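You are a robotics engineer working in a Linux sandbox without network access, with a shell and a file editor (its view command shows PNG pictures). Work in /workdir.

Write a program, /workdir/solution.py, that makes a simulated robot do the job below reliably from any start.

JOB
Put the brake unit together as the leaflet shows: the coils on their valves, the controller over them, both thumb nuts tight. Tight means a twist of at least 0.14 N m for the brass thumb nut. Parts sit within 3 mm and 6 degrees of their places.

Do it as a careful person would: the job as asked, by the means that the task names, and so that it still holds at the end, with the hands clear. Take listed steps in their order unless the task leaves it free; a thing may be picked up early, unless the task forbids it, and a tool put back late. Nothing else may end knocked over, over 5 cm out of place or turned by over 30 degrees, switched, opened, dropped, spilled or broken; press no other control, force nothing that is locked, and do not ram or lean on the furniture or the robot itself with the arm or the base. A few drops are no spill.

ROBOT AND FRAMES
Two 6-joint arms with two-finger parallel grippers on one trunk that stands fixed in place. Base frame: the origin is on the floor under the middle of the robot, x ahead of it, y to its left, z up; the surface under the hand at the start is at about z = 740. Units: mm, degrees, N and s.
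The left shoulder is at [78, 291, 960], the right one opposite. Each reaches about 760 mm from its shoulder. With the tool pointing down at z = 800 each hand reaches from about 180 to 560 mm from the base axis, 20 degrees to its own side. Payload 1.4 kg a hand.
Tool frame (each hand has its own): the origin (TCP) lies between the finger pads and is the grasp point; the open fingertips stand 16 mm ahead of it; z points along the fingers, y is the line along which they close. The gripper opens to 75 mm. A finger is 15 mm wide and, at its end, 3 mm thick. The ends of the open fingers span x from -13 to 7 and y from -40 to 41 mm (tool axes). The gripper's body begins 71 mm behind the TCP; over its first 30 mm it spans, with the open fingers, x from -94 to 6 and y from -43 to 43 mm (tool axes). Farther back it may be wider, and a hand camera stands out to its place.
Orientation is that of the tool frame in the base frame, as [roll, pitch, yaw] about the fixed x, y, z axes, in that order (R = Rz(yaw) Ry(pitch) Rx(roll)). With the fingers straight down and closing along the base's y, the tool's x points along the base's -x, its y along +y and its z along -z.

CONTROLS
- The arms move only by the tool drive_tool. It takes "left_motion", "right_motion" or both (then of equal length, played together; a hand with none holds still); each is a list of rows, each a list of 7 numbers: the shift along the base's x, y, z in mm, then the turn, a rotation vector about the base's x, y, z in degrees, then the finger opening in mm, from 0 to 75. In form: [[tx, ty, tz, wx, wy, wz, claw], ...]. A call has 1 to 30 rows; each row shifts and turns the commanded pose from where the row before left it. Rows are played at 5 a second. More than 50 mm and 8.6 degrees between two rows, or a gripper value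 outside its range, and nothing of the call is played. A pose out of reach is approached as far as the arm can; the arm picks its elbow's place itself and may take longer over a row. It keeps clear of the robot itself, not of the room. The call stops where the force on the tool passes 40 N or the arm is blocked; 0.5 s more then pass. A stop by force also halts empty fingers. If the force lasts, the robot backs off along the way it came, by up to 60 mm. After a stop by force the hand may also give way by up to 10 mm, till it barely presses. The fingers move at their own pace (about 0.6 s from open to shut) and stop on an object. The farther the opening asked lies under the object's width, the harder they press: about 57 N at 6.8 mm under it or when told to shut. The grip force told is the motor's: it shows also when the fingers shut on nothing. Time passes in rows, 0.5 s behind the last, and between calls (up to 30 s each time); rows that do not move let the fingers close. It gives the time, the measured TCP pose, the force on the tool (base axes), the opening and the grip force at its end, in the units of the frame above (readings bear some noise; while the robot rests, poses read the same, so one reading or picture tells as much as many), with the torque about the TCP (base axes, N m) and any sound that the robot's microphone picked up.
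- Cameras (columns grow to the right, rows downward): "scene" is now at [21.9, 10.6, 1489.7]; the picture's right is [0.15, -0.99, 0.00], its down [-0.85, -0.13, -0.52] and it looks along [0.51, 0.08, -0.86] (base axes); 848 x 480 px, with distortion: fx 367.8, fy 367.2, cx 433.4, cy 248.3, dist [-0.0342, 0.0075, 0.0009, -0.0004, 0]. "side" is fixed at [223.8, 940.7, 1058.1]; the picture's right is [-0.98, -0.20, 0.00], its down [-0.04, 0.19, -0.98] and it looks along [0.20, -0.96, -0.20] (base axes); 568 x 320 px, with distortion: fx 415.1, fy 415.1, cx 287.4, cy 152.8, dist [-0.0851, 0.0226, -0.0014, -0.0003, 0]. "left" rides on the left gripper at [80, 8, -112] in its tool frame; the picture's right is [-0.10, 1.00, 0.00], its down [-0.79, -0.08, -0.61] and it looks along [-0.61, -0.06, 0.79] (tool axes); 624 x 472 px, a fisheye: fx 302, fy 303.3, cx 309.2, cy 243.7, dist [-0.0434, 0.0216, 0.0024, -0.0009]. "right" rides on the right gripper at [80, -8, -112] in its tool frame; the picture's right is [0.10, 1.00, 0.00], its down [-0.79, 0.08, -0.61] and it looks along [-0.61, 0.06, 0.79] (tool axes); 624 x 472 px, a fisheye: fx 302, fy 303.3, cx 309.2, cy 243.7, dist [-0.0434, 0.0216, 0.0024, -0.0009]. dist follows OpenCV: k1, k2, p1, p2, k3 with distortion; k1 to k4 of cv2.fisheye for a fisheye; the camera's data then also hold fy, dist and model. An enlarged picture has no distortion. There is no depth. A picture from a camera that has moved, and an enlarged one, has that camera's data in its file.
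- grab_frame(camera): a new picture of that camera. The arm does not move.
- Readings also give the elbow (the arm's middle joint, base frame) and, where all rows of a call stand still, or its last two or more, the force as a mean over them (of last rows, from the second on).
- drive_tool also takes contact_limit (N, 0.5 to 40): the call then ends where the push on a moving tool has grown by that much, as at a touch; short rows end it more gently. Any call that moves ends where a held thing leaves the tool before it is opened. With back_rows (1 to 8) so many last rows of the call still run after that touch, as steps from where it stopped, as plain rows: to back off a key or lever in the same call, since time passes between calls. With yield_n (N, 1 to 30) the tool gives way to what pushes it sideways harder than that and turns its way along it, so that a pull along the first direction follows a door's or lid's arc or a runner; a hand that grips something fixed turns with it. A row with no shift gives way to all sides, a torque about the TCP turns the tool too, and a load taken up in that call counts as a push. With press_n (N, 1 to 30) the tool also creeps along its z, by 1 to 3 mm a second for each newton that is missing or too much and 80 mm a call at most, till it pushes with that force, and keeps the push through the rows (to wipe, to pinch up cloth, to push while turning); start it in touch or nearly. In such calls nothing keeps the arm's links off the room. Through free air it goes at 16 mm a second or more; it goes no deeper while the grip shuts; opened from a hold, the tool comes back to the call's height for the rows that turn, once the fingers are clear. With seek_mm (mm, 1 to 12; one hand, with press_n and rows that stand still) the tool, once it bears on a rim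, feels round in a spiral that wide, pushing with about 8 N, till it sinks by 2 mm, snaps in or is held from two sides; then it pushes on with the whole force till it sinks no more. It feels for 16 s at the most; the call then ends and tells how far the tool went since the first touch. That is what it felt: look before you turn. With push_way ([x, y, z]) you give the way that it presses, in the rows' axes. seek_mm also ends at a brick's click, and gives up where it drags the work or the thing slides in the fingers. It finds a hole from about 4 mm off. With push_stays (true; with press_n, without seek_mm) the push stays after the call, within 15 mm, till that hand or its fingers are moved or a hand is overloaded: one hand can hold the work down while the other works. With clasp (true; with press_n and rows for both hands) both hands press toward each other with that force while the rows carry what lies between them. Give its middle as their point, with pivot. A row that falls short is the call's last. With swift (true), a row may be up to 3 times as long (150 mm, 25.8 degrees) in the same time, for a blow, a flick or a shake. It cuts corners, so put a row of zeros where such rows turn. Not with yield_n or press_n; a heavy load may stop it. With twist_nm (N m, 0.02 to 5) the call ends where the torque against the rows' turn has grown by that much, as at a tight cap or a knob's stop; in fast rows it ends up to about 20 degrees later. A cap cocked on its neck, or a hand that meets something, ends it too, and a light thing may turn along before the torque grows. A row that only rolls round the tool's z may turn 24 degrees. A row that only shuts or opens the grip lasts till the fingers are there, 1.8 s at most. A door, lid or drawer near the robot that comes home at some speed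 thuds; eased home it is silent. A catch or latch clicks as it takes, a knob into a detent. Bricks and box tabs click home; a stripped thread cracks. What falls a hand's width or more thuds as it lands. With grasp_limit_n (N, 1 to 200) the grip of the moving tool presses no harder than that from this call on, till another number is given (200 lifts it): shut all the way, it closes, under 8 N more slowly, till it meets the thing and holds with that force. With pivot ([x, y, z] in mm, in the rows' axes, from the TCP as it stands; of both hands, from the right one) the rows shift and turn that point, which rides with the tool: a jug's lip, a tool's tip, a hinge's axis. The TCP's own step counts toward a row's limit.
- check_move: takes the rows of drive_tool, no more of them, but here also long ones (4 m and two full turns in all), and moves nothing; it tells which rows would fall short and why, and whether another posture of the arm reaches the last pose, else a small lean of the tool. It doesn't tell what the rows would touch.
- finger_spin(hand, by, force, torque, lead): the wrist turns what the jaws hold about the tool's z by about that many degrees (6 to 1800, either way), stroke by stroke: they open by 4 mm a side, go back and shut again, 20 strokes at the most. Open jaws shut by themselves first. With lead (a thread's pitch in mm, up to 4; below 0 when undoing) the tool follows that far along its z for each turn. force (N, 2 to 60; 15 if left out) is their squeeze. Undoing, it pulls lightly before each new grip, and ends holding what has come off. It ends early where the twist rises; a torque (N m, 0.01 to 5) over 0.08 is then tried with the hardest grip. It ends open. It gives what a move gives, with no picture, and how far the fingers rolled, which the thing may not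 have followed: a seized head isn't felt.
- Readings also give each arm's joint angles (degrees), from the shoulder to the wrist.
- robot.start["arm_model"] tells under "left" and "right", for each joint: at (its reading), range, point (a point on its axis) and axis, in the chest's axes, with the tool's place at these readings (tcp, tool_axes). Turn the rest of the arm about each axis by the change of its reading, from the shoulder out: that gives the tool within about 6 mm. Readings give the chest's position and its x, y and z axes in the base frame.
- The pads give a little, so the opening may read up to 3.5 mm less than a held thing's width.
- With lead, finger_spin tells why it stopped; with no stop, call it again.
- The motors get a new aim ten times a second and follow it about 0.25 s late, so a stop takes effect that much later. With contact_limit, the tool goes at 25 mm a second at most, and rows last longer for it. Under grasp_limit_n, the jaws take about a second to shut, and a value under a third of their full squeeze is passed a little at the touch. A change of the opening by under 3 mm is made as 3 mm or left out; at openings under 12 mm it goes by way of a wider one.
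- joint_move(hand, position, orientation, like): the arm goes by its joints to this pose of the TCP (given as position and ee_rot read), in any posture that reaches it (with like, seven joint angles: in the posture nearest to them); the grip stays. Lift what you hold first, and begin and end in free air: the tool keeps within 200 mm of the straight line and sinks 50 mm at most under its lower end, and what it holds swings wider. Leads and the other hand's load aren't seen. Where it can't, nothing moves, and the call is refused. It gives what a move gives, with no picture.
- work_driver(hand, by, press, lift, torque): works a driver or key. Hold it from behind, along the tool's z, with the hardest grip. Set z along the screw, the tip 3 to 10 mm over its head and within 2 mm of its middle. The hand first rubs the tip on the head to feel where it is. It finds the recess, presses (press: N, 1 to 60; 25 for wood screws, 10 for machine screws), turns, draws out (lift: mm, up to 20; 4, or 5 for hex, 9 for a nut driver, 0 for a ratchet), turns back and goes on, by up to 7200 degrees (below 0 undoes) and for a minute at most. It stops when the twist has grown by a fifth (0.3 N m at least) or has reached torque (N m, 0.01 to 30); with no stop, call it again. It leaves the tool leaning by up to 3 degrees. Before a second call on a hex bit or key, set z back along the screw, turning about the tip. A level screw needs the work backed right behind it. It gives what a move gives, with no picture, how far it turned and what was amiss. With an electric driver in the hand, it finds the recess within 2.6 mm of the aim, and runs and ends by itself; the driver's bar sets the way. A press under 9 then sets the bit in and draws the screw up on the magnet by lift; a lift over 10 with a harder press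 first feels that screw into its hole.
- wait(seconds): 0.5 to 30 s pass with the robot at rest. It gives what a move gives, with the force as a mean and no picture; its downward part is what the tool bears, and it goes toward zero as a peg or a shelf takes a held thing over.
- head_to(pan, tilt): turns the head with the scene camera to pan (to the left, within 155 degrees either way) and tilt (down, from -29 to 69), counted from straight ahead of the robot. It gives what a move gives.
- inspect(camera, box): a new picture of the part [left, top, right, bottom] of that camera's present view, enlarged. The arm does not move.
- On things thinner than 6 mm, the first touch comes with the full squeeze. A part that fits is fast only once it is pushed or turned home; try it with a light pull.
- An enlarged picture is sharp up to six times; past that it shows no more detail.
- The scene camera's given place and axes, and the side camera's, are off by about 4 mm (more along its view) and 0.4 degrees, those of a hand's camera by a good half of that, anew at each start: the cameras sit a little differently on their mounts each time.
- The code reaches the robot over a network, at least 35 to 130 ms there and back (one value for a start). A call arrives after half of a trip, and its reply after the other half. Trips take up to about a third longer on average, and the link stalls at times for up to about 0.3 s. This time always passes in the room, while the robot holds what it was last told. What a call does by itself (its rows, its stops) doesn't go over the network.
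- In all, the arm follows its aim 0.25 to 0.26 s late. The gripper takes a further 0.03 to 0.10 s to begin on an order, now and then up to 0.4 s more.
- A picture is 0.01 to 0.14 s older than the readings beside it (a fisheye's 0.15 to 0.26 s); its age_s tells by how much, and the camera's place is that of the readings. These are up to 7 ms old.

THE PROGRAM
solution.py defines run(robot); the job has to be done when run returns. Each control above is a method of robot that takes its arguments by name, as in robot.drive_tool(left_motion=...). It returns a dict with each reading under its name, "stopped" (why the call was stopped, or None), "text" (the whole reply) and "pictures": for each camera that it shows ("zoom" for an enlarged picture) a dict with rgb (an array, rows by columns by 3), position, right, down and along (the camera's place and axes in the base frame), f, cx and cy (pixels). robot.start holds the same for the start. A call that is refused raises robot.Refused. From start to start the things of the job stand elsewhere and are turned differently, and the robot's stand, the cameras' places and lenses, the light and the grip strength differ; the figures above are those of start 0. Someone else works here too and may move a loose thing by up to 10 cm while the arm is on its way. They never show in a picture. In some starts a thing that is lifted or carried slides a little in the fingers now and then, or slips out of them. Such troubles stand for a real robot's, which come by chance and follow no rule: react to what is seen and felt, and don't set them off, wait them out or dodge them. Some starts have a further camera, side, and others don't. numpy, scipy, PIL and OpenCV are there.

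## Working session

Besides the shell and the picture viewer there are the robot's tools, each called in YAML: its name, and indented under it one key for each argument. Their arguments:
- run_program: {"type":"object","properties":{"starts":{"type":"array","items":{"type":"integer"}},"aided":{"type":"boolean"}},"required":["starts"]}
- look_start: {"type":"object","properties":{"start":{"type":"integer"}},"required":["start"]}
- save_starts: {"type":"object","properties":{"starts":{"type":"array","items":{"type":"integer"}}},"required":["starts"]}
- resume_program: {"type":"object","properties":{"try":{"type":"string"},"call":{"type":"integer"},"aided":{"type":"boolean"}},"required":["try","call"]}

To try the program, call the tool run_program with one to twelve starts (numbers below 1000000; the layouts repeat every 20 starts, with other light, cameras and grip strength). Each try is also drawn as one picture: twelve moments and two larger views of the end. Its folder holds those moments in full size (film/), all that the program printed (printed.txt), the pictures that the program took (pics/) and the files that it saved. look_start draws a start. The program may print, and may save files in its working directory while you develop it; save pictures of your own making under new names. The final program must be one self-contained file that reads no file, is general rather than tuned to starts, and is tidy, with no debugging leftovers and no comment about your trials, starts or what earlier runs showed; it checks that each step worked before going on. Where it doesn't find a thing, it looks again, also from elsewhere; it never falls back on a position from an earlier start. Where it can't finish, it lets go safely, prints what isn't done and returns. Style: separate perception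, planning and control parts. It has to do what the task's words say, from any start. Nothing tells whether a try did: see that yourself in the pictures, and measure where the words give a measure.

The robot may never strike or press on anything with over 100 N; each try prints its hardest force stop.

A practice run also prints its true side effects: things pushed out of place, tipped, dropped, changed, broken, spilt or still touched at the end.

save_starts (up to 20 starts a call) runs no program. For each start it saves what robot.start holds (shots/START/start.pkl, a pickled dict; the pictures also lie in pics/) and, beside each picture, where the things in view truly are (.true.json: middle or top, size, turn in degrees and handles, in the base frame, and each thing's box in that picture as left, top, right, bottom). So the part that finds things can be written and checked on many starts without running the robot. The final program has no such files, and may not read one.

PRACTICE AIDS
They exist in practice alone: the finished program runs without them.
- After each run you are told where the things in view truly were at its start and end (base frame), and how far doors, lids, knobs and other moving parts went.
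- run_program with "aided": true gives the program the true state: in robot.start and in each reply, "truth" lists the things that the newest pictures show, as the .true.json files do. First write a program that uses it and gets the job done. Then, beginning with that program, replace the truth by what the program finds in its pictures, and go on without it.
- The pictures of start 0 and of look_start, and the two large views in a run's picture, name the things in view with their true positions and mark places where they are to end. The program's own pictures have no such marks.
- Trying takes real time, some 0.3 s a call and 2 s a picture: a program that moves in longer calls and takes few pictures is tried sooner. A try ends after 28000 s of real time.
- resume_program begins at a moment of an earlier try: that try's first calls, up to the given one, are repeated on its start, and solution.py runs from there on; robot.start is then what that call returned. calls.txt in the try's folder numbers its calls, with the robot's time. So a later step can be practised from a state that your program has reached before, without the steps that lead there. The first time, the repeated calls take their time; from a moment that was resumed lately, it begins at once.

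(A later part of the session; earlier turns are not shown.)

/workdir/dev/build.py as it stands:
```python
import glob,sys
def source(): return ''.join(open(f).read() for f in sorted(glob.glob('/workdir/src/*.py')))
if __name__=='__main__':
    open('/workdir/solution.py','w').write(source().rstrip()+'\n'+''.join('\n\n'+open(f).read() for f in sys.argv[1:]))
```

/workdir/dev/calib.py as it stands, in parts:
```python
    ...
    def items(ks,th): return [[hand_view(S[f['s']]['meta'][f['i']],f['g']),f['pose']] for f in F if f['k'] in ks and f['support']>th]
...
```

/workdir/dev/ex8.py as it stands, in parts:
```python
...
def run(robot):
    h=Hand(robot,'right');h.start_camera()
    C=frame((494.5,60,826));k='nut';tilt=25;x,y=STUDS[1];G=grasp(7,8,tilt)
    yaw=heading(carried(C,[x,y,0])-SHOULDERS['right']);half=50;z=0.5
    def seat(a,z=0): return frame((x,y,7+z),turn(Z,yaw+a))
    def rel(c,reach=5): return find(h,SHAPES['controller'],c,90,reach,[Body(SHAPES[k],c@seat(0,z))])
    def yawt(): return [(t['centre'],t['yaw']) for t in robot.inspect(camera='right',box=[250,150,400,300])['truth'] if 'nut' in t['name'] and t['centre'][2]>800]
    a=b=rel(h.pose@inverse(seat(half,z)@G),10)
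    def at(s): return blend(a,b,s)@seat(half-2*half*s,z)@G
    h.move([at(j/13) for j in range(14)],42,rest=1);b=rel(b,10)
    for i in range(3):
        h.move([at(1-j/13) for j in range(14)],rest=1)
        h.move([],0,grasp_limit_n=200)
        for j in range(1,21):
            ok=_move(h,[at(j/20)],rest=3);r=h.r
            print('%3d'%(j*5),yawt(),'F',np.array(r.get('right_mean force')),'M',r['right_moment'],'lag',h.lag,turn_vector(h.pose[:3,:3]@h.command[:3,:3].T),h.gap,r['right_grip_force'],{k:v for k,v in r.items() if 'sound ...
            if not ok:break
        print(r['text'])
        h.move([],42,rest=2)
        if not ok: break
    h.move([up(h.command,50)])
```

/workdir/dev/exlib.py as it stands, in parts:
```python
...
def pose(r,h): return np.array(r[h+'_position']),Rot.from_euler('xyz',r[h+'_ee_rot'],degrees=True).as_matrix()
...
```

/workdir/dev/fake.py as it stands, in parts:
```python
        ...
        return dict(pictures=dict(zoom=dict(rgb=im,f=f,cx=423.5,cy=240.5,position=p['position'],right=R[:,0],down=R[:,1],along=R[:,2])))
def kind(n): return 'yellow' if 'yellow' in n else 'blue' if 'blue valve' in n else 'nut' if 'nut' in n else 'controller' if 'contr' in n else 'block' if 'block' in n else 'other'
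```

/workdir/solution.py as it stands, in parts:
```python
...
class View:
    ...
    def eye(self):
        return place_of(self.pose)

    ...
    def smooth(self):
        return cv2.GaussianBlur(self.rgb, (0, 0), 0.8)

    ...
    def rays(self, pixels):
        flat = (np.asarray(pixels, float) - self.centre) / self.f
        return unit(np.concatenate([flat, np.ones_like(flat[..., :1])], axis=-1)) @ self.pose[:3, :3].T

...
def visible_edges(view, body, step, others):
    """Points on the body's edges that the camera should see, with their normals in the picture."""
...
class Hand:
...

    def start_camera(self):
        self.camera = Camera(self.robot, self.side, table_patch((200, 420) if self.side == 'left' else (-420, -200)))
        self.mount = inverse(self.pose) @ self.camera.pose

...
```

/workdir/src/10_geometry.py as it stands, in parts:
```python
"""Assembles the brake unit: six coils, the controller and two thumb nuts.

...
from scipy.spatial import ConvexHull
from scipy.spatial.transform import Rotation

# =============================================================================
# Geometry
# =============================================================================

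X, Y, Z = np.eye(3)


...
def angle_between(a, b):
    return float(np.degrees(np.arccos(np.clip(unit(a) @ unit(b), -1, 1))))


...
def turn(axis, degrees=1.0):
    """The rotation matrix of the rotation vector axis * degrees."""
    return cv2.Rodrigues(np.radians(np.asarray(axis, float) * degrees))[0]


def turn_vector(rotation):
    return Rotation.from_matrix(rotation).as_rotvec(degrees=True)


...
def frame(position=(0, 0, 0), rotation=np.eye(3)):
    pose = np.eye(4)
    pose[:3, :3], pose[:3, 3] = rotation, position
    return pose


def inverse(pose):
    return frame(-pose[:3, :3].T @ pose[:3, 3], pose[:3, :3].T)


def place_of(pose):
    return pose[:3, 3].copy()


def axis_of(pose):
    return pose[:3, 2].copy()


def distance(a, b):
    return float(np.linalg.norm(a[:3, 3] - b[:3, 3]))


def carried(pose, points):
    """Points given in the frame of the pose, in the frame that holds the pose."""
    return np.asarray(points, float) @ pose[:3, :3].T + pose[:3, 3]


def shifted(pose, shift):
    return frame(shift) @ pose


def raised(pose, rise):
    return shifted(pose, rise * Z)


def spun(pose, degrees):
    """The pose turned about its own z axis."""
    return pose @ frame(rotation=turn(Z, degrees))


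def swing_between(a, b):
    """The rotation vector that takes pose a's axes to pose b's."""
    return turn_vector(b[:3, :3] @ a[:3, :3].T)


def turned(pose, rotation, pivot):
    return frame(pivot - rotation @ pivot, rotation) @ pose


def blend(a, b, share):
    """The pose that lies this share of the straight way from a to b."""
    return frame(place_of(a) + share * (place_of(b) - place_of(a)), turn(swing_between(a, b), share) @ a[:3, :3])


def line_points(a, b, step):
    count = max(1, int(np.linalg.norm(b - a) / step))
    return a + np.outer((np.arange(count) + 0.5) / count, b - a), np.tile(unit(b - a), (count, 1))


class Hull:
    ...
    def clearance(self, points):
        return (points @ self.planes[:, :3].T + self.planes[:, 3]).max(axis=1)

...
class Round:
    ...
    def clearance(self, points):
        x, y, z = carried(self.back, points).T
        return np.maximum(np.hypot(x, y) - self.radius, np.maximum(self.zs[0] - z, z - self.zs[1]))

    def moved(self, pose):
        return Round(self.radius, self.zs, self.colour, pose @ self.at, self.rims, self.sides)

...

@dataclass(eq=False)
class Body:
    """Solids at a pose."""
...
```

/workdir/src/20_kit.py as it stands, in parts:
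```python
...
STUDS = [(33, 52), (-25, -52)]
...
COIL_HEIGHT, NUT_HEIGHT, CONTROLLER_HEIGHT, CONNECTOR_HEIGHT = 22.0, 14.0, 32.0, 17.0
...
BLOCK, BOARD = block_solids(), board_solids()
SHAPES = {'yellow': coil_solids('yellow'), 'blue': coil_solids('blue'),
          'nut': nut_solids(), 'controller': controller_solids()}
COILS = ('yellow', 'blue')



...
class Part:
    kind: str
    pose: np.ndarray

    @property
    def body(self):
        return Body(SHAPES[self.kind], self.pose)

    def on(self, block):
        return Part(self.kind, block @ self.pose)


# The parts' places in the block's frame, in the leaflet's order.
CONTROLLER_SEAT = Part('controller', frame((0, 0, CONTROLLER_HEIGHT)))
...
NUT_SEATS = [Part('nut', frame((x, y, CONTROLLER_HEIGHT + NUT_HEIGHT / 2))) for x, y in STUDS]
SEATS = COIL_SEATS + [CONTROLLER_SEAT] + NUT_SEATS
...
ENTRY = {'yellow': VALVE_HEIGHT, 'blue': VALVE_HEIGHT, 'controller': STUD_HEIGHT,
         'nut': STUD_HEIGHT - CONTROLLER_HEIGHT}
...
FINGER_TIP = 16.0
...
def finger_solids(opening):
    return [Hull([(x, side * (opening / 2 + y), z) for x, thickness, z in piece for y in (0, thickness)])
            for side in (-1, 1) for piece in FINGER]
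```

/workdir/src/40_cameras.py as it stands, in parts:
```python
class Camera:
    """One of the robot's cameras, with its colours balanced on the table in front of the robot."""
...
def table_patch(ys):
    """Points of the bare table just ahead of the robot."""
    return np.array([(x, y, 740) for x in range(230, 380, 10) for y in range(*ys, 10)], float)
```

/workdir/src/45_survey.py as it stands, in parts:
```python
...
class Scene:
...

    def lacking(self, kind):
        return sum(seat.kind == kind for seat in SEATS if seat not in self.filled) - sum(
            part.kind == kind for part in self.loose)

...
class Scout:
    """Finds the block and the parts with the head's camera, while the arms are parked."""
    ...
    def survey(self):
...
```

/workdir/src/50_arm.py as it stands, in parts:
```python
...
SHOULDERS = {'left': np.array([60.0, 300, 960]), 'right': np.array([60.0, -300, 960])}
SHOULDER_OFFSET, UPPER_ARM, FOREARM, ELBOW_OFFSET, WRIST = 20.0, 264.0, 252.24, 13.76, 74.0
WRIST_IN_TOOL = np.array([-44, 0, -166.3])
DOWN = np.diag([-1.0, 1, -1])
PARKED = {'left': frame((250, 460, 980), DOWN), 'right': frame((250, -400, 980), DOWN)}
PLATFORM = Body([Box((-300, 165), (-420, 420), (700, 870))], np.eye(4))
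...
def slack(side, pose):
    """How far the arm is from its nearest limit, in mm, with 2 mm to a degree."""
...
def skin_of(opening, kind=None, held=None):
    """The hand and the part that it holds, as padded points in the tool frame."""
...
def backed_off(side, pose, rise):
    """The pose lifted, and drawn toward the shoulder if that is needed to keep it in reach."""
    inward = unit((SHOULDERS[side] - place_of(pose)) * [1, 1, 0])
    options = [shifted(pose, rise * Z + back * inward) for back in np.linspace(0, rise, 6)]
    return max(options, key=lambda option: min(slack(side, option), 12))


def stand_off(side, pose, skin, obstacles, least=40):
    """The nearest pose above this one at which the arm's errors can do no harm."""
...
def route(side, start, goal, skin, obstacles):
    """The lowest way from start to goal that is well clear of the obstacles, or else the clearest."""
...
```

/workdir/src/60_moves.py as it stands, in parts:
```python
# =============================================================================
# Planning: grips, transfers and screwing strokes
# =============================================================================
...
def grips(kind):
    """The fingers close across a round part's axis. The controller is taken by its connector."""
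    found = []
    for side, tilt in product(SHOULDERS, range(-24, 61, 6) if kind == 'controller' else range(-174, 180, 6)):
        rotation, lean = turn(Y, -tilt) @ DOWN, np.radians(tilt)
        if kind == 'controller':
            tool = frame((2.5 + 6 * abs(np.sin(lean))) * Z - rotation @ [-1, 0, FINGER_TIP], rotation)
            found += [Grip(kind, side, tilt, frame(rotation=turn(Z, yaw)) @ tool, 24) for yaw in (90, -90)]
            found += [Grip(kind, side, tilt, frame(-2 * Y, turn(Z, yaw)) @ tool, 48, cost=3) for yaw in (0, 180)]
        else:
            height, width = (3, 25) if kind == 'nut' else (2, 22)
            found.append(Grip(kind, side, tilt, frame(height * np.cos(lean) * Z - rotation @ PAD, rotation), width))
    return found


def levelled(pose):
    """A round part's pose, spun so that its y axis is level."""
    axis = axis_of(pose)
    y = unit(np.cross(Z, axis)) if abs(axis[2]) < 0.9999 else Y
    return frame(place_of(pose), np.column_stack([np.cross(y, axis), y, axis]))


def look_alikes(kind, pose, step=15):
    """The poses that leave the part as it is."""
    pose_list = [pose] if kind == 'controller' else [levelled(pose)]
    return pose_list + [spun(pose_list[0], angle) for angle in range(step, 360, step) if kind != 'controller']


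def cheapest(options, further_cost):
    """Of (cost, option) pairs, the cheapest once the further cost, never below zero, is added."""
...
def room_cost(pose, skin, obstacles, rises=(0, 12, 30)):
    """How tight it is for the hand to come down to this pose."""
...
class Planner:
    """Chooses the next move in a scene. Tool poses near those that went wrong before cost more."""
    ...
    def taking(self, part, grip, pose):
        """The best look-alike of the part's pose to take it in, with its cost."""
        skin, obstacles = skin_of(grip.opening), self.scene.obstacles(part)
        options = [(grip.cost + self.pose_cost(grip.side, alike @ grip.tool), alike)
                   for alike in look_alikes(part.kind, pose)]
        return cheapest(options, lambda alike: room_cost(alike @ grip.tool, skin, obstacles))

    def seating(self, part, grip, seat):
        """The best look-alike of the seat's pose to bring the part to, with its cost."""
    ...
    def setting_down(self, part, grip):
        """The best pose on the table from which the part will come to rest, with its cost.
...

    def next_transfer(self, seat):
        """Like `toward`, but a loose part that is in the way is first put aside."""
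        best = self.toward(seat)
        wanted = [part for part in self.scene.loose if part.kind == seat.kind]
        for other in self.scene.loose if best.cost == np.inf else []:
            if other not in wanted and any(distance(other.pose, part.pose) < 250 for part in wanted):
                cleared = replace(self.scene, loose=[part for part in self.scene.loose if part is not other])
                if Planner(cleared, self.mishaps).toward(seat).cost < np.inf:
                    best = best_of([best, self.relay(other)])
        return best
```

```bash
cd /workdir
python3 - <<'E'
p='/workdir/src/40_cameras.py';s=open(p).read()
s=s.rstrip()+'''


def fingertip_ray(view, backdrop, expected):
    """The line of sight to a fingertip: the topmost patch that is darker than with the finger elsewhere."""
    darker = np.uint8(view.smooth.mean(axis=2) < 0.62 * backdrop.smooth.mean(axis=2))
    pixels = np.argwhere(cv2.morphologyEx(darker, cv2.MORPH_OPEN, np.ones((3, 3))))[:, ::-1]
    scale = view.scale(expected)
    pixels = pixels[(np.abs(pixels - view.pixels(expected)) < 9 * scale).all(axis=1)]
    return view.rays(pixels[:int(6 * scale ** 2)].mean(axis=0) if len(pixels) else view.pixels(expected))


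def mount_error(tool, views, gaps):
    """How far a hand's camera is from its given place, in the tool frame, told by the fingertips at two openings."""
    rows, misses = [], []
    for (view, backdrop, gap), side in product(zip(views, views[::-1], gaps), (-1, 1)):
        tip = carried(tool, [5.5, side * (gap / 2 + 1.5), FINGER_TIP - 1])
        ray = fingertip_ray(view, backdrop, tip)
        across = np.eye(3) - np.outer(ray, ray)
        rows.append(across @ tool[:3, :3])
        misses.append(across @ (tip - view.eye))
    solutions = []
    for spare in range(4):
        matrix, wanted = np.vstack(np.delete(rows, spare, 0)), np.delete(misses, spare, 0).ravel()
        shift = np.linalg.lstsq(matrix, wanted, rcond=None)[0]
        solutions.append((np.abs(matrix @ shift - wanted).max(), shift))
    residue, shift = min(solutions, key=lambda solution: solution[0])
    return shift if residue < 0.6 and np.linalg.norm(shift) < 12 else np.zeros(3)


'''
open(p,'w').write(s)
p='/workdir/src/60_moves.py';s=open(p).read()
s=s.replace('''    pose_list = [pose] if kind == 'controller' else [levelled(pose)]
    return pose_list + [spun(pose_list[0], angle) for angle in range(step, 360, step) if kind != 'controller']
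''','''    if kind == 'controller':
        return [pose]
    level = levelled(pose)
    return [spun(level, angle) for angle in range(0, 360, step)]
''')
s=s.replace('''@dataclass
class Transfer:''','''def sight_cost(pose, target, obstacles):
    """Whether something stands between the hand's camera and its target."""
    line, _ = line_points(carried(raised(pose, 8), CAMERA_IN_TOOL), target + 6 * Z, 8)
    return 4.0 * any(body.clearance(line, 5).min() < 3 for body in obstacles)


@dataclass
class Transfer:''')
s=s.replace('''        return cheapest(options, lambda alike: room_cost(alike @ grip.tool, skin, obstacles))
''','''
        def further_cost(alike):
            cost = room_cost(alike @ grip.tool, skin, obstacles)
            return cost if cost == np.inf else cost + sight_cost(alike @ grip.tool, place_of(pose), obstacles)
        return cheapest(options, further_cost)
''')
open(p,'w').write(s)
p='/workdir/src/50_arm.py';s=open(p).read()
s=s.replace("WRIST_IN_TOOL = np.array([-44, 0, -166.3])","WRIST_IN_TOOL, CAMERA_IN_TOOL = np.array([-44, 0, -166.3]), np.array([80.0, 0, -112])")
open(p,'w').write(s)
p='/workdir/src/45_survey.py';s=open(p).read()
s=s.replace('''    def lacking(self, kind):''','''    @property
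    def landmark(self):
        """The body by which a hand's camera finds the seats: the controller, or else the block with its coils."""
        if CONTROLLER_SEAT in self.filled:
            return CONTROLLER_SEAT.on(self.block).body
        return Body(BLOCK + [solid.moved(seat.pose) for seat in self.filled for solid in SHAPES[seat.kind]], self.block)

    def lacking(self, kind):''')
open(p,'w').write(s)
E
cat > src/70_hand.py <<'E'
# =============================================================================
# Control: the hands
# =============================================================================

FULL_GRIP, LIGHT_GRIP, FULL_OPENING = 200, 22, 75.0


class Hand:
    """An arm with its gripper and camera. All of its poses are in the terms of its own readings."""

    def __init__(self, robot, side):
        self.robot, self.side = robot, side
        self.note(robot.start)
        self.command, self.opening = self.pose, min(self.gap, FULL_OPENING)
        self.grip = None  # how a part is held now, if one is
        self.camera, self.mount, self.mount_error = None, None, np.zeros(3)

    def note(self, reply):
        position, angles, self.gap, self.force, self.moment = (
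            reply[f'{self.side}_{name}'] for name in ('position', 'ee_rot', 'finger_gap', 'contact_force', 'moment'))
        self.pose = frame(position, Rotation.from_euler('xyz', angles, degrees=True).as_matrix())

    @property
    def skin(self):
        return skin_of(self.gap, self.grip.kind, inverse(self.grip.tool)) if self.grip else skin_of(self.gap)

    @property
    def load(self):
        """The part in the hand."""
        return Part(self.grip.kind, self.pose @ inverse(self.grip.tool))

    @property
    def lag(self):
        """How far the tool is from its command."""
        return place_of(self.pose) - place_of(self.command)

    def move(self, poses, opening=None, pace=40.0, rest=2, **limits):
        """Commands the poses in turn, `pace` mm a row. Tells whether the move ran to its end."""
        if opening is not None:
            self.opening = float(np.clip(opening, 0, FULL_OPENING))
        steps = [self.command]
        for goal in poses:
            start = steps[-1]
            count = 1 + int(max(distance(start, goal) / pace, np.linalg.norm(swing_between(start, goal)) / 8.2))
            steps += [blend(start, goal, (i + 1) / count) for i in range(count)]
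        steps += [steps[-1]] * rest
        for first in range(0, len(steps) - 1, 30):
            chunk = steps[first:first + 31]
            rows = [[*map(float, place_of(b) - place_of(a)), *map(float, swing_between(a, b)), self.opening]
                    for a, b in zip(chunk, chunk[1:])]
            reply = self.robot.drive_tool(**{f'{self.side}_motion': rows}, **limits)
            self.note(reply)
            ended = bool(reply['stopped']) or 'short' in reply['text']
            self.command = self.pose if ended else chunk[-1]
            if self.grip and self.gap < self.grip.width - 8:
                kind, self.grip = self.grip.kind, None
                raise Trouble(f'the {NAMES[kind]} slipped out of the fingers')
            if ended:
                return False
        return True

    def travel(self, goal, obstacles, opening=None):
        for _ in range(3):
            skin = self.skin if opening is None else skin_of(opening)
            poses = route(self.side, self.command, goal, skin, obstacles)
            if poses and self.move(poses, opening):
                return
            self.move([backed_off(self.side, self.pose, 30)], pace=15)
        raise Trouble(f'the {self.side} arm could not get through')

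    def correct(self, goal, share=1.0, **options):
        """Moves the command by what the tool lacks of the goal."""
        place = place_of(self.command) + share * (place_of(goal) - place_of(self.pose))
        rotation = turn(swing_between(self.pose, goal), share) @ self.command[:3, :3]
        return self.move([frame(place, rotation)], **options)

    def reach(self, goal, tolerance, pace=10):
        """Brings the tool itself, which trails its command, to the goal."""
        if slack(self.side, goal) < -4:
            raise Trouble(f'the {self.side} arm does not reach that far')
        self.correct(goal, pace=pace)
        for _ in range(3):
            if distance(self.pose, goal) > tolerance:
                self.correct(goal, 0.7, pace=pace, rest=1)

    def withdraw(self, obstacles):
        self.move([raised(self.command, 22)], pace=10, rest=0)
        self.move([stand_off(self.side, self.command, self.skin, obstacles, 12)], pace=20, rest=1)

    def close(self, force, width):
        self.move([], 0, grasp_limit_n=force)
        if abs(self.gap - width) > 4.5:
            self.move([], rest=3)
        if abs(self.gap - width) > 4.5:
            raise Trouble('the fingers did not close on the part')

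    def release(self, opening):
        self.grip = None
        self.move([], opening, rest=3)

    def start_camera(self):
        self.camera = Camera(self.robot, self.side, table_patch((200, 420) if self.side == 'left' else (-420, -200)))
        self.mount = inverse(self.pose) @ self.camera.pose
        views, gaps = [], []
        for opening in (60, 24):
            self.move([], opening, rest=5)
            views.append(self.view(carried(self.pose, list(product((-16, 16), (-42, 42), (-15, 28))))))
            gaps.append(self.gap)
        self.mount_error = mount_error(self.pose, views, gaps)

    def view(self, points):
        self.camera.pose = self.pose @ self.mount
        return self.camera.view(points, [Body(finger_solids(self.gap), self.pose)],
                                frame(self.pose[:3, :3] @ self.mount_error))

    def find(self, body, reach, others=(), least=0.58):
        """The body as the camera sees it, within `reach` mm of where it is expected."""
        low, high = body.bounds
        view = self.view(np.array(list(product(*zip(low - reach - 3, high + reach + 3)))))
        fit = locate(view, body.solids, [body.pose], reach, others)
        if fit.support < 0.7:
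            leaning = [turned(body.pose, turn(axis, 12), place_of(body.pose)) for axis in (X, -X, Y, -Y)]
            wider = locate(view, body.solids, [body.pose] + leaning * int(max(high - low) < 50), reach + 10, others)
            fit = max(fit, wider, key=lambda fit: fit.support)
        if fit.support < least:
            raise Trouble(f'the {self.side} hand does not see what it came for')
        return Body(body.solids, fit.pose)

    def check_load(self):
        """Looks how the part sits in the fingers now."""
        tool = inverse(self.find(self.load.body, 5).pose) @ self.pose
        self.grip = replace(self.grip, tool=tool)


E
cat > src/80_skills.py <<'E'
# =============================================================================
# Control: taking, setting down, fitting and screwing
# =============================================================================

# How far over its place a part is let go; the coils and the controller slide down the rest.
RELEASE_HEIGHT = {'yellow': 11.0, 'blue': 11.0, 'controller': 1.0}
MOUTHS = {'yellow': [(0, 0, -COIL_HEIGHT / 2)], 'blue': [(0, 0, -COIL_HEIGHT / 2)], 'nut': [(0, 0, -NUT_HEIGHT / 2)],
          'controller': [(x, y, -CONTROLLER_HEIGHT) for x, y in STUDS]}
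TIGHT_TWIST, LEAST_TWIST = 0.26, 0.19  # read from the motors, so well over the 0.14 N m asked for
NEARLY_DOWN = 1.4


def take(hand, plan, scene):
    grip, obstacles = plan.grip, scene.obstacles()
    hand.travel(stand_off(hand.side, plan.start @ grip.tool, skin_of(grip.opening), obstacles), obstacles, grip.opening)
    seen = hand.find(Part(grip.kind, plan.start).body, 28)
    if np.linalg.norm(swing_between(seen.pose, plan.start)) > 18:
        raise Trouble(f'the {NAMES[grip.kind]} has been moved')
    if hand.pose[2, 3] > (seen.pose @ grip.tool)[2, 3] + 45:
        hand.correct(backed_off(hand.side, seen.pose @ grip.tool, 34), pace=20, rest=1)
    for rise, tolerance in ((17, 3), (0, 1.5)):
        hand.reach(raised(seen.pose @ grip.tool, rise), tolerance)
        seen = hand.find(seen, 6)
    if distance(hand.pose, seen.pose @ grip.tool) > 2:
        hand.reach(seen.pose @ grip.tool, 1.5)
    hand.close(FULL_GRIP if grip.kind == 'controller' else LIGHT_GRIP, grip.width)
    hand.grip = grip
    hand.withdraw(scene.obstacles(plan.part))
    hand.check_load()


def set_down(hand, goal, obstacles):
    """Lowers the part until the tool stops following its command, and lets go."""
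    kind, tool = hand.grip.kind, goal @ hand.grip.tool
    hand.travel(stand_off(hand.side, tool, hand.skin, obstacles), obstacles)
    hand.check_load()
    hand.correct(raised(goal @ hand.grip.tool, 26), pace=10)
    lags = []
    while len(lags) < 16 and (len(lags) < 3 or lags[-1] < min(lags[-4:]) + 4):
        hand.move([raised(hand.command, -4)], rest=1)
        lags.append(hand.lag[2])
    hand.move([raised(hand.command, lags[-1] - min(lags[-4:]) - 1)])
    hand.release(hand.grip.opening)
    hand.withdraw(obstacles + [Part(kind, goal).body])


class Fitting:
    """Brings the part in the hand to a seat, guided by the sight of both."""

    def __init__(self, hand, goal, scene):
        self.hand, self.kind, self.landmark = hand, hand.grip.kind, scene.landmark
        self.seat = inverse(self.landmark.pose) @ goal

    def tool_at(self, height):
        return self.landmark.pose @ raised(self.seat, height) @ self.hand.grip.tool

    def look(self, reach=5):
        self.hand.check_load()
        self.landmark = self.hand.find(self.landmark, reach, [self.hand.load.body])

    def offset(self):
        """How far the part's holes are beside their pins, and its height over the seat."""
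        mouths = MOUTHS[self.kind]
        shifts = carried(inverse(self.landmark.pose @ self.seat) @ self.hand.load.pose, mouths) - mouths
        return np.hypot(*shifts.T[:2]).max(), shifts[:, 2].mean()

    def arrive(self, obstacles):
        hand = self.hand
        hand.travel(stand_off(hand.side, self.tool_at(ENTRY[self.kind]), hand.skin, obstacles, 30), obstacles)
        self.look(28)
        hand.correct(self.tool_at(ENTRY[self.kind] + 16), pace=12)
        self.look()

    def align(self):
        height = ENTRY[self.kind] + 4
        for allowed in (1.2, 1.2, 1.6, 2.0, 2.5):
            self.hand.reach(self.tool_at(height), 1.0, pace=6)
            self.look()
            beside, over = self.offset()
            if beside < allowed and over < height + 4:
                return
        raise Trouble(f'the {NAMES[self.kind]} could not be lined up with its place')

    def lower(self, height, **limits):
        """Goes straight down toward this height over the seat."""
        way = axis_of(self.landmark.pose) * (height - self.offset()[1])
        self.hand.move([shifted(self.hand.command, way)], pace=3, **limits)

    def slide_on(self):
        """Puts a coil or the controller over its pins and as far down as it is to be carried."""
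        entry = ENTRY[self.kind]
        for _ in range(3):
            self.align()
            self.lower(entry - 11)
            self.hand.check_load()
            if self.offset()[1] < entry - 5:
                break
        else:
            raise Trouble(f'the {NAMES[self.kind]} does not go on')
        for _ in range(4):
            if self.offset()[1] > RELEASE_HEIGHT[self.kind] + 2.5:
                self.lower(max(RELEASE_HEIGHT[self.kind], self.offset()[1] - 16), contact_limit=12)


def fit_part(hand, seat, goal, scene, obstacles):
    fitting = Fitting(hand, goal, scene)
    fitting.arrive(obstacles)
    fitting.slide_on()
    hand.release(hand.grip.release)
    hand.withdraw(obstacles + [seat.on(scene.block).body])


class Screwing:
    """Turns a nut in strokes about its stud.

    The arm's errors differ between the two ends of a stroke, so the controller is looked at from both.
    """

    def __init__(self, hand, stroke, scene):
        self.hand, self.grip, self.angle = hand, stroke.grip, stroke.angle
        self.ends = [scene.landmark] * 2
        self.seat = inverse(scene.landmark.pose) @ stroke.start
        self.height, self.lags = ENTRY['nut'] / 2, [np.zeros(3)] * 2

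    def nut_at(self, share, rise=0.0):
        lid = blend(self.ends[0].pose, self.ends[1].pose, share)
        return lid @ raised(spun(self.seat, -share * self.angle), self.height + rise)

    def swing(self, first, last, rise=0.0, **options):
        """Moves along the stroke from one share of it to another, allowing for the arm's sag."""
        shares = np.linspace(first, last, 2 + int(abs(last - first) * self.angle / 8))[1:]
        sag = np.mean(self.lags, axis=0)
        return self.hand.move([shifted(self.nut_at(share, rise) @ self.grip.tool, -sag) for share in shares], **options)

    def look(self, end, reach=5):
        """Sees the controller from this end of the stroke, and how high the nut is, if that is on its stud."""
        hand = self.hand
        nut = hand.load.body if hand.grip else Part('nut', self.nut_at(end)).body
        self.ends[end], self.lags[end] = hand.find(self.ends[end], reach, [nut]), hand.lag
        if not hand.grip:
            seen = hand.find(Part('nut', self.nut_at(end)).body, 5)
            *beside, self.height = place_of(inverse(self.ends[end].pose @ self.seat) @ seen.pose)
            if np.hypot(*beside) > 4:
                raise Trouble('the nut is not on its stud')

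    def arrive(self, obstacles, rise):
        """Comes to the start of the stroke, `rise` mm too high, by way of its end."""
        hand = self.hand
        skin, opening = (hand.skin, None) if hand.grip else (skin_of(self.grip.opening), self.grip.opening)
        hand.travel(stand_off(hand.side, self.nut_at(1, 5) @ self.grip.tool, skin, obstacles), obstacles, opening)
        self.look(1, 28)
        self.ends[0] = self.ends[1]
        hand.correct(self.nut_at(1, rise) @ self.grip.tool, pace=12)
        self.look(1)
        self.ends[0], self.lags[0] = self.ends[1], self.lags[1]
        self.swing(1, 0, rise)
        self.look(0, 14)

    def twist(self):
        """The torque with which the nut holds against a clockwise turn, the arm's friction included."""
        nut = self.nut_at(0.5)
        lever = (place_of(self.hand.pose) - place_of(nut)) / 1000
        return float((self.hand.moment + np.cross(lever, self.hand.force)) @ axis_of(nut))

    def feel(self, friction=None):
        """A stroke in small steps that ends when the nut is tight. Returns the twist at each step."""
        shares, twists = np.linspace(0, 1, 1 + int(self.angle / 5)), []
        for i, (first, last) in enumerate(zip(shares, shares[1:])):
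            ran = self.swing(first, last)
            twists.append(self.twist() - (friction[i] if friction else 0))
            if friction and (twists[-1] >= TIGHT_TWIST or not ran):
                break
        return twists

    def stroke(self, friction=None):
        """Grips, turns, lets go and comes back. Returns the highest twist felt."""
        hand = self.hand
        if distance(hand.pose, self.nut_at(0) @ self.grip.tool) > 2.5:
            hand.reach(self.nut_at(0) @ self.grip.tool, 1.5)
        hand.close(FULL_GRIP if friction else LIGHT_GRIP, self.grip.width)
        if friction:
            twists = self.feel(friction)
            share, twist = len(twists) / len(friction), max(twists)
        else:
            ran = self.swing(0, 1, rest=1)
            share, twist = 1.0, 0.0
        hand.release(self.grip.opening)
        if share == 1:
            self.look(1)
        if twist < TIGHT_TWIST:
            self.swing(share, 0, rest=1)
        return twist

    def run_down(self):
        heights = []
        while self.height > NEARLY_DOWN:
            if len(heights) < 3:
                self.look(0)
            self.stroke()
            heights.append(self.height)
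            turns = int(540 / self.angle) + 1
            if len(heights) > turns and heights[-1] > heights[-1 - turns] - 0.6:
                break

    def tighten(self):
        friction = self.feel()
        self.swing(1, 0, rest=1)
        twists = [0.0]
        while twists[-1] < TIGHT_TWIST and min(twists[-2:]) < LEAST_TWIST:
            if len(twists) * self.angle > 1100:
                raise Trouble('the nut does not get tight')
            twists.append(self.stroke(friction))
        if self.height > NEARLY_DOWN + 1:
            raise Trouble('the nut is stuck above the controller')


def start_nut(hand, seat, stroke, scene, obstacles):
    """Sets the nut on its stud and turns it until the thread has taken."""
    screwing = Screwing(hand, stroke, scene)
    screwing.arrive(obstacles, 20)
    fitting = Fitting(hand, stroke.start, scene)
    fitting.landmark = screwing.ends[0]
    fitting.align()
    screwing.ends[0], screwing.grip, screwing.height = fitting.landmark, hand.grip, ENTRY['nut'] - 4
    fitting.lower(screwing.height)
    screwing.swing(0, 1)
    hand.release(stroke.grip.opening)
    hand.withdraw(obstacles + [seat.on(scene.block).body])


def screw_nut(hand, stroke, scene):
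    screwing = Screwing(hand, stroke, scene)
    screwing.arrive(scene.obstacles(), 16)
    hand.reach(screwing.nut_at(0) @ stroke.grip.tool, 1.5)
    screwing.run_down()
    screwing.tighten()
    hand.withdraw(scene.obstacles())


E
cat > src/90_job.py <<'E'
# =============================================================================
# The job
# =============================================================================

MOST_STEPS = 45


class Job:
    """Looks at the table, does the next step of the leaflet, and looks again, until nothing is left."""

    def __init__(self, robot):
        self.robot = robot
        self.hands = {side: Hand(robot, side) for side in SHOULDERS}
        self.tight, self.mishaps, self.left = [], [], list(SEATS)

    def carry_out(self):
        for hand in self.hands.values():
            hand.travel(PARKED[hand.side], [PLATFORM])
            hand.start_camera()
        scout = Scout(self.robot)
        for _ in range(MOST_STEPS):
            scene = scout.survey()
            self.left = [seat for seat in SEATS if seat not in scene.filled or seat in NUT_SEATS and seat not in self.tight]
            if not self.left:
                return
            self.step(self.left[0], scene)

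    def step(self, seat, scene):
        planner = Planner(scene, self.mishaps)
        plan = planner.screwing(seat) if seat in scene.filled else planner.next_transfer(seat)
        if plan.cost == np.inf:
            raise Trouble(f'no {NAMES[seat.kind]} is within reach')
        hand = self.hands[plan.grip.side]
        try:
            if seat in scene.filled:
                screw_nut(hand, plan, scene)
                self.tight.append(seat)
            else:
                self.transfer(hand, plan, planner)
        except (Trouble, self.robot.Refused) as trouble:
            print(f'Trying again: {trouble}.')
            self.mishaps.append((hand.side, hand.pose))
            self.let_go(hand, plan, planner)
        hand.travel(PARKED[hand.side], scene.obstacles() + [seat.on(scene.block).body])

    @staticmethod
    def transfer(hand, plan, planner):
        scene, part, seat = planner.scene, plan.part, plan.seat
        take(hand, plan, scene)
        obstacles = scene.obstacles(part)
        if seat is None:
            set_down(hand, plan.goal, obstacles)
        elif seat.kind == 'nut':
            stroke = planner.stroke(hand.grip, seat, part)
            if stroke.cost == np.inf:
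                raise Trouble('the nut sits badly in the fingers')
            start_nut(hand, seat, stroke, scene, obstacles)
        else:
            cost, goal = planner.seating(part, hand.grip, seat)
            if cost == np.inf:
                raise Trouble(f'the {NAMES[part.kind]} sits badly in the fingers')
            fit_part(hand, seat, goal, scene, obstacles)

    @staticmethod
    def let_go(hand, plan, planner):
        """Sets down what the hand holds, if anything, and draws the hand clear."""
        scene = planner.scene
        if hand.grip:
            obstacles = scene.obstacles(plan.part)
            try:
                hand.withdraw(obstacles)
                _, goal = planner.setting_down(plan.part, hand.grip)
                return set_down(hand, plan.start if goal is None else goal, obstacles)
            except Trouble as trouble:
                print(f'While setting down: {trouble}.')
        hand.release(plan.grip.opening)
        hand.withdraw(scene.obstacles())


def run(robot):
    job = Job(robot)
    try:
        job.carry_out()
    except (Trouble, robot.Refused) as trouble:
        print(f'Giving up: {trouble}.')
    if job.left:
        print('Not done: ' + ', '.join(NAMES[seat.kind] for seat in job.left) + '.')
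    else:
        print('The brake unit is assembled, and both nuts are tight.')
E
python3 - <<'E'
p='/workdir/src/10_geometry.py';s=open(p).read()
s=s.replace('''from scipy.spatial.transform import Rotation

''','''from scipy.spatial.transform import Rotation


class Trouble(Exception):
    """A step did not go as planned."""


''')
open(p,'w').write(s)
p='/workdir/src/20_kit.py';s=open(p).read()
s=s.replace('''COILS = ('yellow', 'blue')
''','''COILS = ('yellow', 'blue')
NAMES = {'yellow': 'yellow coil', 'blue': 'blue coil', 'nut': 'thumb nut', 'controller': 'controller'}
''')
open(p,'w').write(s)
E
cat > dev/dbg.py <<'E'
# ---- dev-only logging ----
import pickle,time,sys,builtins
np.set_printoptions(precision=1,suppress=True,linewidth=200)
COUNT=[0];SAVE=True;LOG=open('log.txt','w',buffering=1);CALLS=[0];T0=time.time()
def log(*a): builtins.print(*a,file=LOG)
def print(*a): log('!!',*a);builtins.print(*a)
def overlay(view,bodies,text='',others=()):
    im=np.clip(view.rgb,0,255).astype(np.uint8)[:,:,::-1].copy()
    for b in bodies:
        _,px,_=visible_edges(view,b,4/view.scale(place_of(b.pose)),others)
        for p in px:
            x,y=int(round(p[0])),int(round(p[1]))
            if 0<=x<im.shape[1] and 0<=y<im.shape[0]: im[y,x]=(255,0,255) if b is bodies[0] else (255,255,0)
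    for i,t in enumerate(text.split('\n')): cv2.putText(im,t,(2,im.shape[0]-8-18*i),0,0.6,(255,255,255),1,cv2.LINE_AA)
    return im
def name_of(solids): return 'block' if solids[0] is BLOCK[0] else next((k for k,v in SHAPES.items() if v is solids),'?')
def dump(view,n,**k):
    pickle.dump(dict(rgb=cv2.imencode('.png',np.clip(view.rgb,0,255).astype(np.uint8))[1],f=view.f,centre=view.centre,pose=view.pose,blockers=[(b.solids[0].corners[0,1]*-2,b.pose) for b in view.blockers],**k),open('v%03d.pkl'%n,'wb'))
_locate=locate
def locate(view,solids,guesses,reach,others=(),**k):
    t=time.time();f=_locate(view,solids,guesses,reach,others,**k);g=guesses[0];COUNT[0]+=1
    log('  #%d'%COUNT[0],name_of(solids),'r%g sup %.2f col %.1f doubt %.2f'%(reach,f.support,f.colour,f.doubt),'d',place_of(f.pose)-place_of(g),'rot',turn_vector(f.pose[:3,:3]@g[:3,:3].T),'%.1fs'%(time.time()-t))
    if SAVE:
        cv2.imwrite('o%03d.jpg'%COUNT[0],overlay(view,[Body(solids,f.pose)],'%d %s %.2f'%(COUNT[0],name_of(solids),f.support),others=others))
        if f.support<0.7 or SAVE=='all':
            dump(view,COUNT[0],name=name_of(solids),ncoils=(len(solids)-len(BLOCK))//len(SHAPES['blue']),guesses=guesses,reach=reach,others=[(name_of(o.solids),o.pose) for o in others],fit=f.pose,k=k)
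    return f
_note=Hand.note
def note(s,r): s.r=r;_note(s,r)
Hand.note=note
_move=Hand.move
def move(s,poses,*a,**k):
    ok=False
    try: ok=_move(s,poses,*a,**k);return ok
    finally:
        r=s.r;f=sys._getframe(1);who=f.f_code.co_name+'<'+f.f_back.f_code.co_name
        log('   ',s.side[0],who,'c%d t%.0f'%(CALLS[0],r['time_s']),place_of(s.pose),'lag',s.lag,turn_vector(s.pose[:3,:3]@s.command[:3,:3].T),'F',np.array(s.force),'M',np.round(np.array(s.moment)*100),'gap',s.gap,r[s.side+'_grip_force'],*[v for k,v in r.items() if 'sound' in k and v],'' if ok else 'NOT OK '+str(r['stopped'] or r['text'][:300]))
Hand.move=move
def kind(n): return 'yellow' if 'yellow' in n else 'blue' if 'blue valve' in n else 'nut' if 'nut' in n else 'controller' if 'contr' in n else 'block' if 'block' in n else 'other'
def after(owner,name,fn):
    old=getattr(owner,name)
    def new(*a,**k):
        t=time.time();r=old(*a,**k);fn(r,time.time()-t,*a);return r
    setattr(owner,name,new)
def tilt_of(p): return '%.0f'%angle_between(axis_of(p),Z)
NS=[0]
def on_survey(sc,dt,*a):
    NS[0]+=1;pickle.dump(dict(block=sc.block,filled=[SEATS.index(s) for s in sc.filled],loose=[(p.kind,p.pose) for p in sc.loose],clutter=dict(vars(sc.clutter))),open('scene%02d.pkl'%NS[0],'wb'))
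    log('== SURVEY %d c%d %.0fs (real %.0f) filled'%(NS[0],CALLS[0],dt,time.time()-T0),[SEATS.index(s) for s in sc.filled],'lacking',[sc.lacking(k) for k in SHAPES],'block',place_of(sc.block),*['%s%s/%s'%(p.kind[0],np.int32(place_of(p.pose)),tilt_of(p.pose)) for p in sc.loose])
after(Scout,'survey',on_survey)
def on_plan(p,dt,*a):
    if p.grip: log('== PLAN %.0fs cost %.1f'%(dt,p.cost),p.grip.kind,p.grip.side,'tilt',p.grip.tilt,'w',p.grip.width,place_of(p.start),tilt_of(p.start),*(['angle',p.angle] if isinstance(p,Stroke) else ['->',place_of(p.goal),tilt_of(p.goal),'SEAT' if p.seat else 'RELAY']))
after(Planner,'next_transfer',on_plan);after(Planner,'screwing',on_plan)
after(Hand,'start_camera',lambda r,dt,h: log('mount',h.side,h.mount_error))
after(Hand,'check_load',lambda r,dt,h: log('     held at',place_of(inverse(h.grip.tool)),'axis',axis_of(inverse(h.grip.tool))*57.3))
after(Fitting,'look',lambda r,dt,f,*a: log('     OFFSET %.1f %.1f'%f.offset(),place_of(inverse(f.landmark.pose@f.seat)@f.hand.load.pose),swing_between(f.landmark.pose@f.seat,f.hand.load.pose)))
after(Screwing,'look',lambda r,dt,s,end,*a: log('     NUT end',end,'height %.2f'%s.height,'tool miss',place_of(inverse(s.nut_at(end)@s.grip.tool)@s.hand.pose),'ends differ',place_of(s.ends[1].pose@s.seat)-place_of(s.ends[0].pose@s.seat)))
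after(Screwing,'feel',lambda r,dt,s,*a: log('     TWISTS',np.int32(np.round(np.array(r)*100))))
class Counting:
    def __init__(s,robot): s._r=robot
    def __getattr__(s,n):
        v=getattr(s._r,n)
        if n in('start','Refused'): return v
        def call(*a,**k): CALLS[0]+=1;return v(*a,**k)
        return call
_run=run
def run(robot): _run(Counting(robot));log('== END real %.0f'%(time.time()-T0))
E
python3 dev/build.py dev/dbg.py && python3 -c "
import ast;ast.parse(open('solution.py').read())" && python3 -m pyflakes solution.py 2>/dev/null | head
```

```text
(no output)
```

run_program:
  starts: [60]

```text
start 60: the program ran to its end; ended at 1137 s after 876 calls; force stops 0; side effects: none; picture: runs/018_start60/film.png
truly, at the start (base frame, mm): yellow valve coil middle [650.0, 179.0, 751.0], turned 103.0 degrees; yellow valve coil middle [553.0, 387.0, 751.0], turned -135.0 degrees; yellow valve coil middle [382.0, 211.0, 751.0], turned -4.0 degrees; blue valve coil middle [367.0, 154.0, 751.0], turned -25.0 degrees; blue valve coil middle [510.0, 255.0, 759.0], turned -177.0 degrees; blue valve coil middle [450.0, 309.0, 759.0], turned 16.0 degrees; brake controller middle [591.0, -102.0, 772.0], turned 142.0 degrees; brass thumb nut middle [428.0, -208.0, 755.0], turned 53.0 degrees; brass thumb nut middle [322.0, -124.0, 747.0], turned 28.0 degrees; brake valve block middle [522.0, 60.0, 791.0], turned -90.0 degrees; short blue kit board middle [505.0, 60.0, 748.0], turned -90.0 degrees
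truly, at the end (base frame, mm): yellow valve coil middle [514.0, 90.0, 805.0], turned 18.0 degrees; yellow valve coil middle [514.0, 61.0, 805.0], turned 164.0 degrees; yellow valve coil middle [514.0, 31.0, 805.0], turned -64.0 degrees; blue valve coil middle [474.0, 31.0, 805.0], turned -11.0 degrees; blue valve coil middle [474.0, 91.0, 805.0], turned 108.0 degrees; blue valve coil middle [475.0, 61.0, 805.0], turned -28.0 degrees; brake controller middle [494.0, 61.0, 818.0], turned -90.0 degrees; brass thumb nut middle [469.0, 8.0, 833.0], turned 145.0 degrees; brass thumb nut middle [527.0, 112.0, 833.0], turned 128.0 degrees
Trying again: the right hand does not see what it came for.
The brake unit is assembled, and both nuts are tight.
```

```bash
cd /workdir
cd runs/018_start60; grep -nE '^(==|!!|mount)|NOT OK|TWISTS' log.txt | cut -c1-210; grep -E '#[0-9]+ ' log.txt | awk '$5<0.7' | cut -c1-130 | head -30; wc -l log.txt calls.txt
```

```text
4:mount left [-2.3 -0.5  5.7]
8:mount right [-1.3 -0.9  0.9]
10:== SURVEY 1 c31 21s (real 30) filled [] lacking [0, 0, 0, 0] block [498.1  53.7 795. ] c[ 596 -108  780]/0 n[ 325 -131  748]/1 y[384 203 752]/0 n[ 433 -215  755]/1 y[553 379 752]/1 y[652 171 752]/1 b[452 302
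11:== PLAN 1s cost 0.2 yellow left tilt 24 w 22 [553.8 379.3 752.1] 1 -> [518.1  53.8 806. ] 0 SEAT
55:== SURVEY 2 c78 12s (real 70) filled [0] lacking [0, 0, 0, 0] block [498.1  53.7 795. ] c[ 596 -108  780]/0 n[ 325 -131  748]/1 n[ 433 -215  755]/1 y[384 203 752]/0 y[652 171 752]/1 b[452 302 759]/1 b[512 24
56:== PLAN 1s cost 0.3 yellow left tilt 24 w 22 [384.5 203.9 752. ] 0 -> [518.2  23.8 806. ] 0 SEAT
92:== SURVEY 3 c118 11s (real 106) filled [0, 1] lacking [0, 0, 0, 0] block [498.1  53.7 795. ] c[ 596 -108  780]/0 n[ 325 -131  748]/1 n[ 433 -215  755]/1 y[652 171 752]/1 b[452 302 759]/1 b[512 248 759]/1 b[3
93:== PLAN 0s cost 3.1 yellow left tilt 36 w 22 [652.9 171.8 752.1] 1 -> [518.   83.8 806. ] 0 SEAT
132:== SURVEY 4 c160 11s (real 144) filled [0, 1, 2] lacking [0, 0, 0, 0] block [498.1  53.7 795. ] c[ 596 -108  780]/0 n[ 325 -131  748]/1 n[ 433 -215  755]/1 b[452 302 759]/1 b[512 248 759]/1 b[369 146 752]/0
133:== PLAN 0s cost 0.0 blue left tilt 12 w 22 [452.2 302.2 759.1] 1 -> [478.1  53.6 806. ] 0 SEAT
169:== SURVEY 5 c198 10s (real 180) filled [0, 1, 2, 3] lacking [0, 0, 0, 0] block [498.1  53.7 795. ] c[ 596 -108  780]/0 n[ 325 -131  748]/1 n[ 433 -215  755]/1 b[512 248 759]/1 b[369 146 752]/0
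170:== PLAN 0s cost 0.2 blue right tilt 24 w 22 [369.5 146.8 752.1] 0 -> [478.2  23.6 806. ] 0 SEAT
215:== SURVEY 6 c242 9s (real 224) filled [0, 1, 2, 3, 4] lacking [0, 0, 0, 0] block [498.1  53.7 795. ] c[ 596 -108  780]/0 n[ 325 -131  748]/1 n[ 433 -215  755]/1 b[512 248 759]/1
216:== PLAN 0s cost 0.1 blue left tilt 12 w 22 [512.5 248.5 759.1] 1 -> [478.   83.6 806. ] 0 SEAT
255:== SURVEY 7 c281 9s (real 261) filled [0, 1, 2, 3, 4, 5] lacking [0, 0, 0, 0] block [498.1  53.7 795. ] c[ 596 -108  780]/0 n[ 325 -131  748]/1 n[ 433 -215  755]/1
256:== PLAN 0s cost 9.9 controller right tilt 36 w 24 [ 596.2 -108.7  780.6] 0 -> [498.1  53.7 827. ] 0 SEAT
275:!! Trying again: the right hand does not see what it came for.
293:== SURVEY 8 c321 10s (real 305) filled [0, 1, 2, 3, 4, 5] lacking [0, 0, 0, 0] block [498.1  53.7 795. ] c[293  18 773]/1 n[ 325 -131  748]/1 n[ 433 -215  755]/1
294:== PLAN 0s cost 1.4 controller left tilt 30 w 24 [293.8  18.4 773.6] 1 -> [498.1  53.7 827. ] 0 SEAT
340:== SURVEY 9 c364 8s (real 343) filled [0, 1, 2, 3, 4, 5, 6] lacking [0, 0, 0, 0] block [498.1  53.7 795. ] n[ 325 -131  748]/1 n[ 433 -215  755]/1
341:== PLAN 1s cost 3.1 nut left tilt 24 w 25 [ 325.5 -132.   748. ] 1 -> [530.9 105.8 834. ] 0 SEAT
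376:== SURVEY 10 c399 6s (real 380) filled [0, 1, 2, 3, 4, 5, 6, 7] lacking [0, 0, 0, 0] block [498.1  53.7 795. ] n[ 433 -215  755]/1
377:== PLAN 0s cost 4.9 nut left tilt 24 w 25 [530.9 105.8 834. ] 0 angle 120
530:     TWISTS [ 3  5  7  0 -4  0  3  3  3  4  5  2  2  6  4  3  7  3  5  5  6  6 -1  4]
557:     TWISTS [-1  5  2  6 15  5  2  0  3  1  1  5  3 -1  3  4 -2  4  1  1 -2 -3 11  0]
592:     TWISTS [ 0 -1 -1  5  9  5  5  7  5  7  2  9  9  5 10  6  4 12 13  3  8 11 22 23]
606:     TWISTS [ 4  1  4 24 33]
611:== SURVEY 11 c612 7s (real 623) filled [0, 1, 2, 3, 4, 5, 6, 7] lacking [0, 0, 0, 0] block [498.1  53.7 795. ] n[ 433 -215  755]/1
612:== PLAN 1s cost 4.0 nut right tilt 24 w 25 [ 433.3 -216.   755. ] 1 -> [473.3   1.6 834. ] 0 SEAT
652:== SURVEY 12 c649 5s (real 657) filled [0, 1, 2, 3, 4, 5, 6, 7, 8] lacking [0, 0, 0, 0] block [498.1  53.7 795. ]
653:== PLAN 0s cost 5.1 nut right tilt 24 w 25 [473.3   1.6 834. ] 0 angle 100
836:     TWISTS [ 3  4  2  5  7  7  9 13  5  5  1  6  4  2  2  5  5  4 -1  6]
859:     TWISTS [ 1  2  0  1 -5 -4 -2 -7  0  1  4 -4  3  8  3  1  3  1  4  0]
886:     TWISTS [ -1   1   3   0  -4  -5  -4 -12  -1  -2  -1  -3   1   3   2   0   0  -1   6  -5]
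902:     TWISTS [ 4  2  6  2 13 19 13 15 26]
907:== SURVEY 13 c876 7s (real 971) filled [0, 1, 2, 3, 4, 5, 6, 7, 8] lacking [0, 0, 0, 0] block [498.1  53.7 795. ]
908:!! The brake unit is assembled, and both nuts are tight.
909:== END real 971
  #77 block r28 sup 0.47 col 0.2 doubt 1.43 d [-0.  25.9  3.6] rot [-4.3 -8.5 -0.1] 3.2s
  #78 block r38 sup 0.48 col 0.1 doubt 1.42 d [-0.1 26.   3.6] rot [-4.2 -8.5 -0.1] 3.0s
   909 log.txt
   876 calls.txt
  1785 total
```

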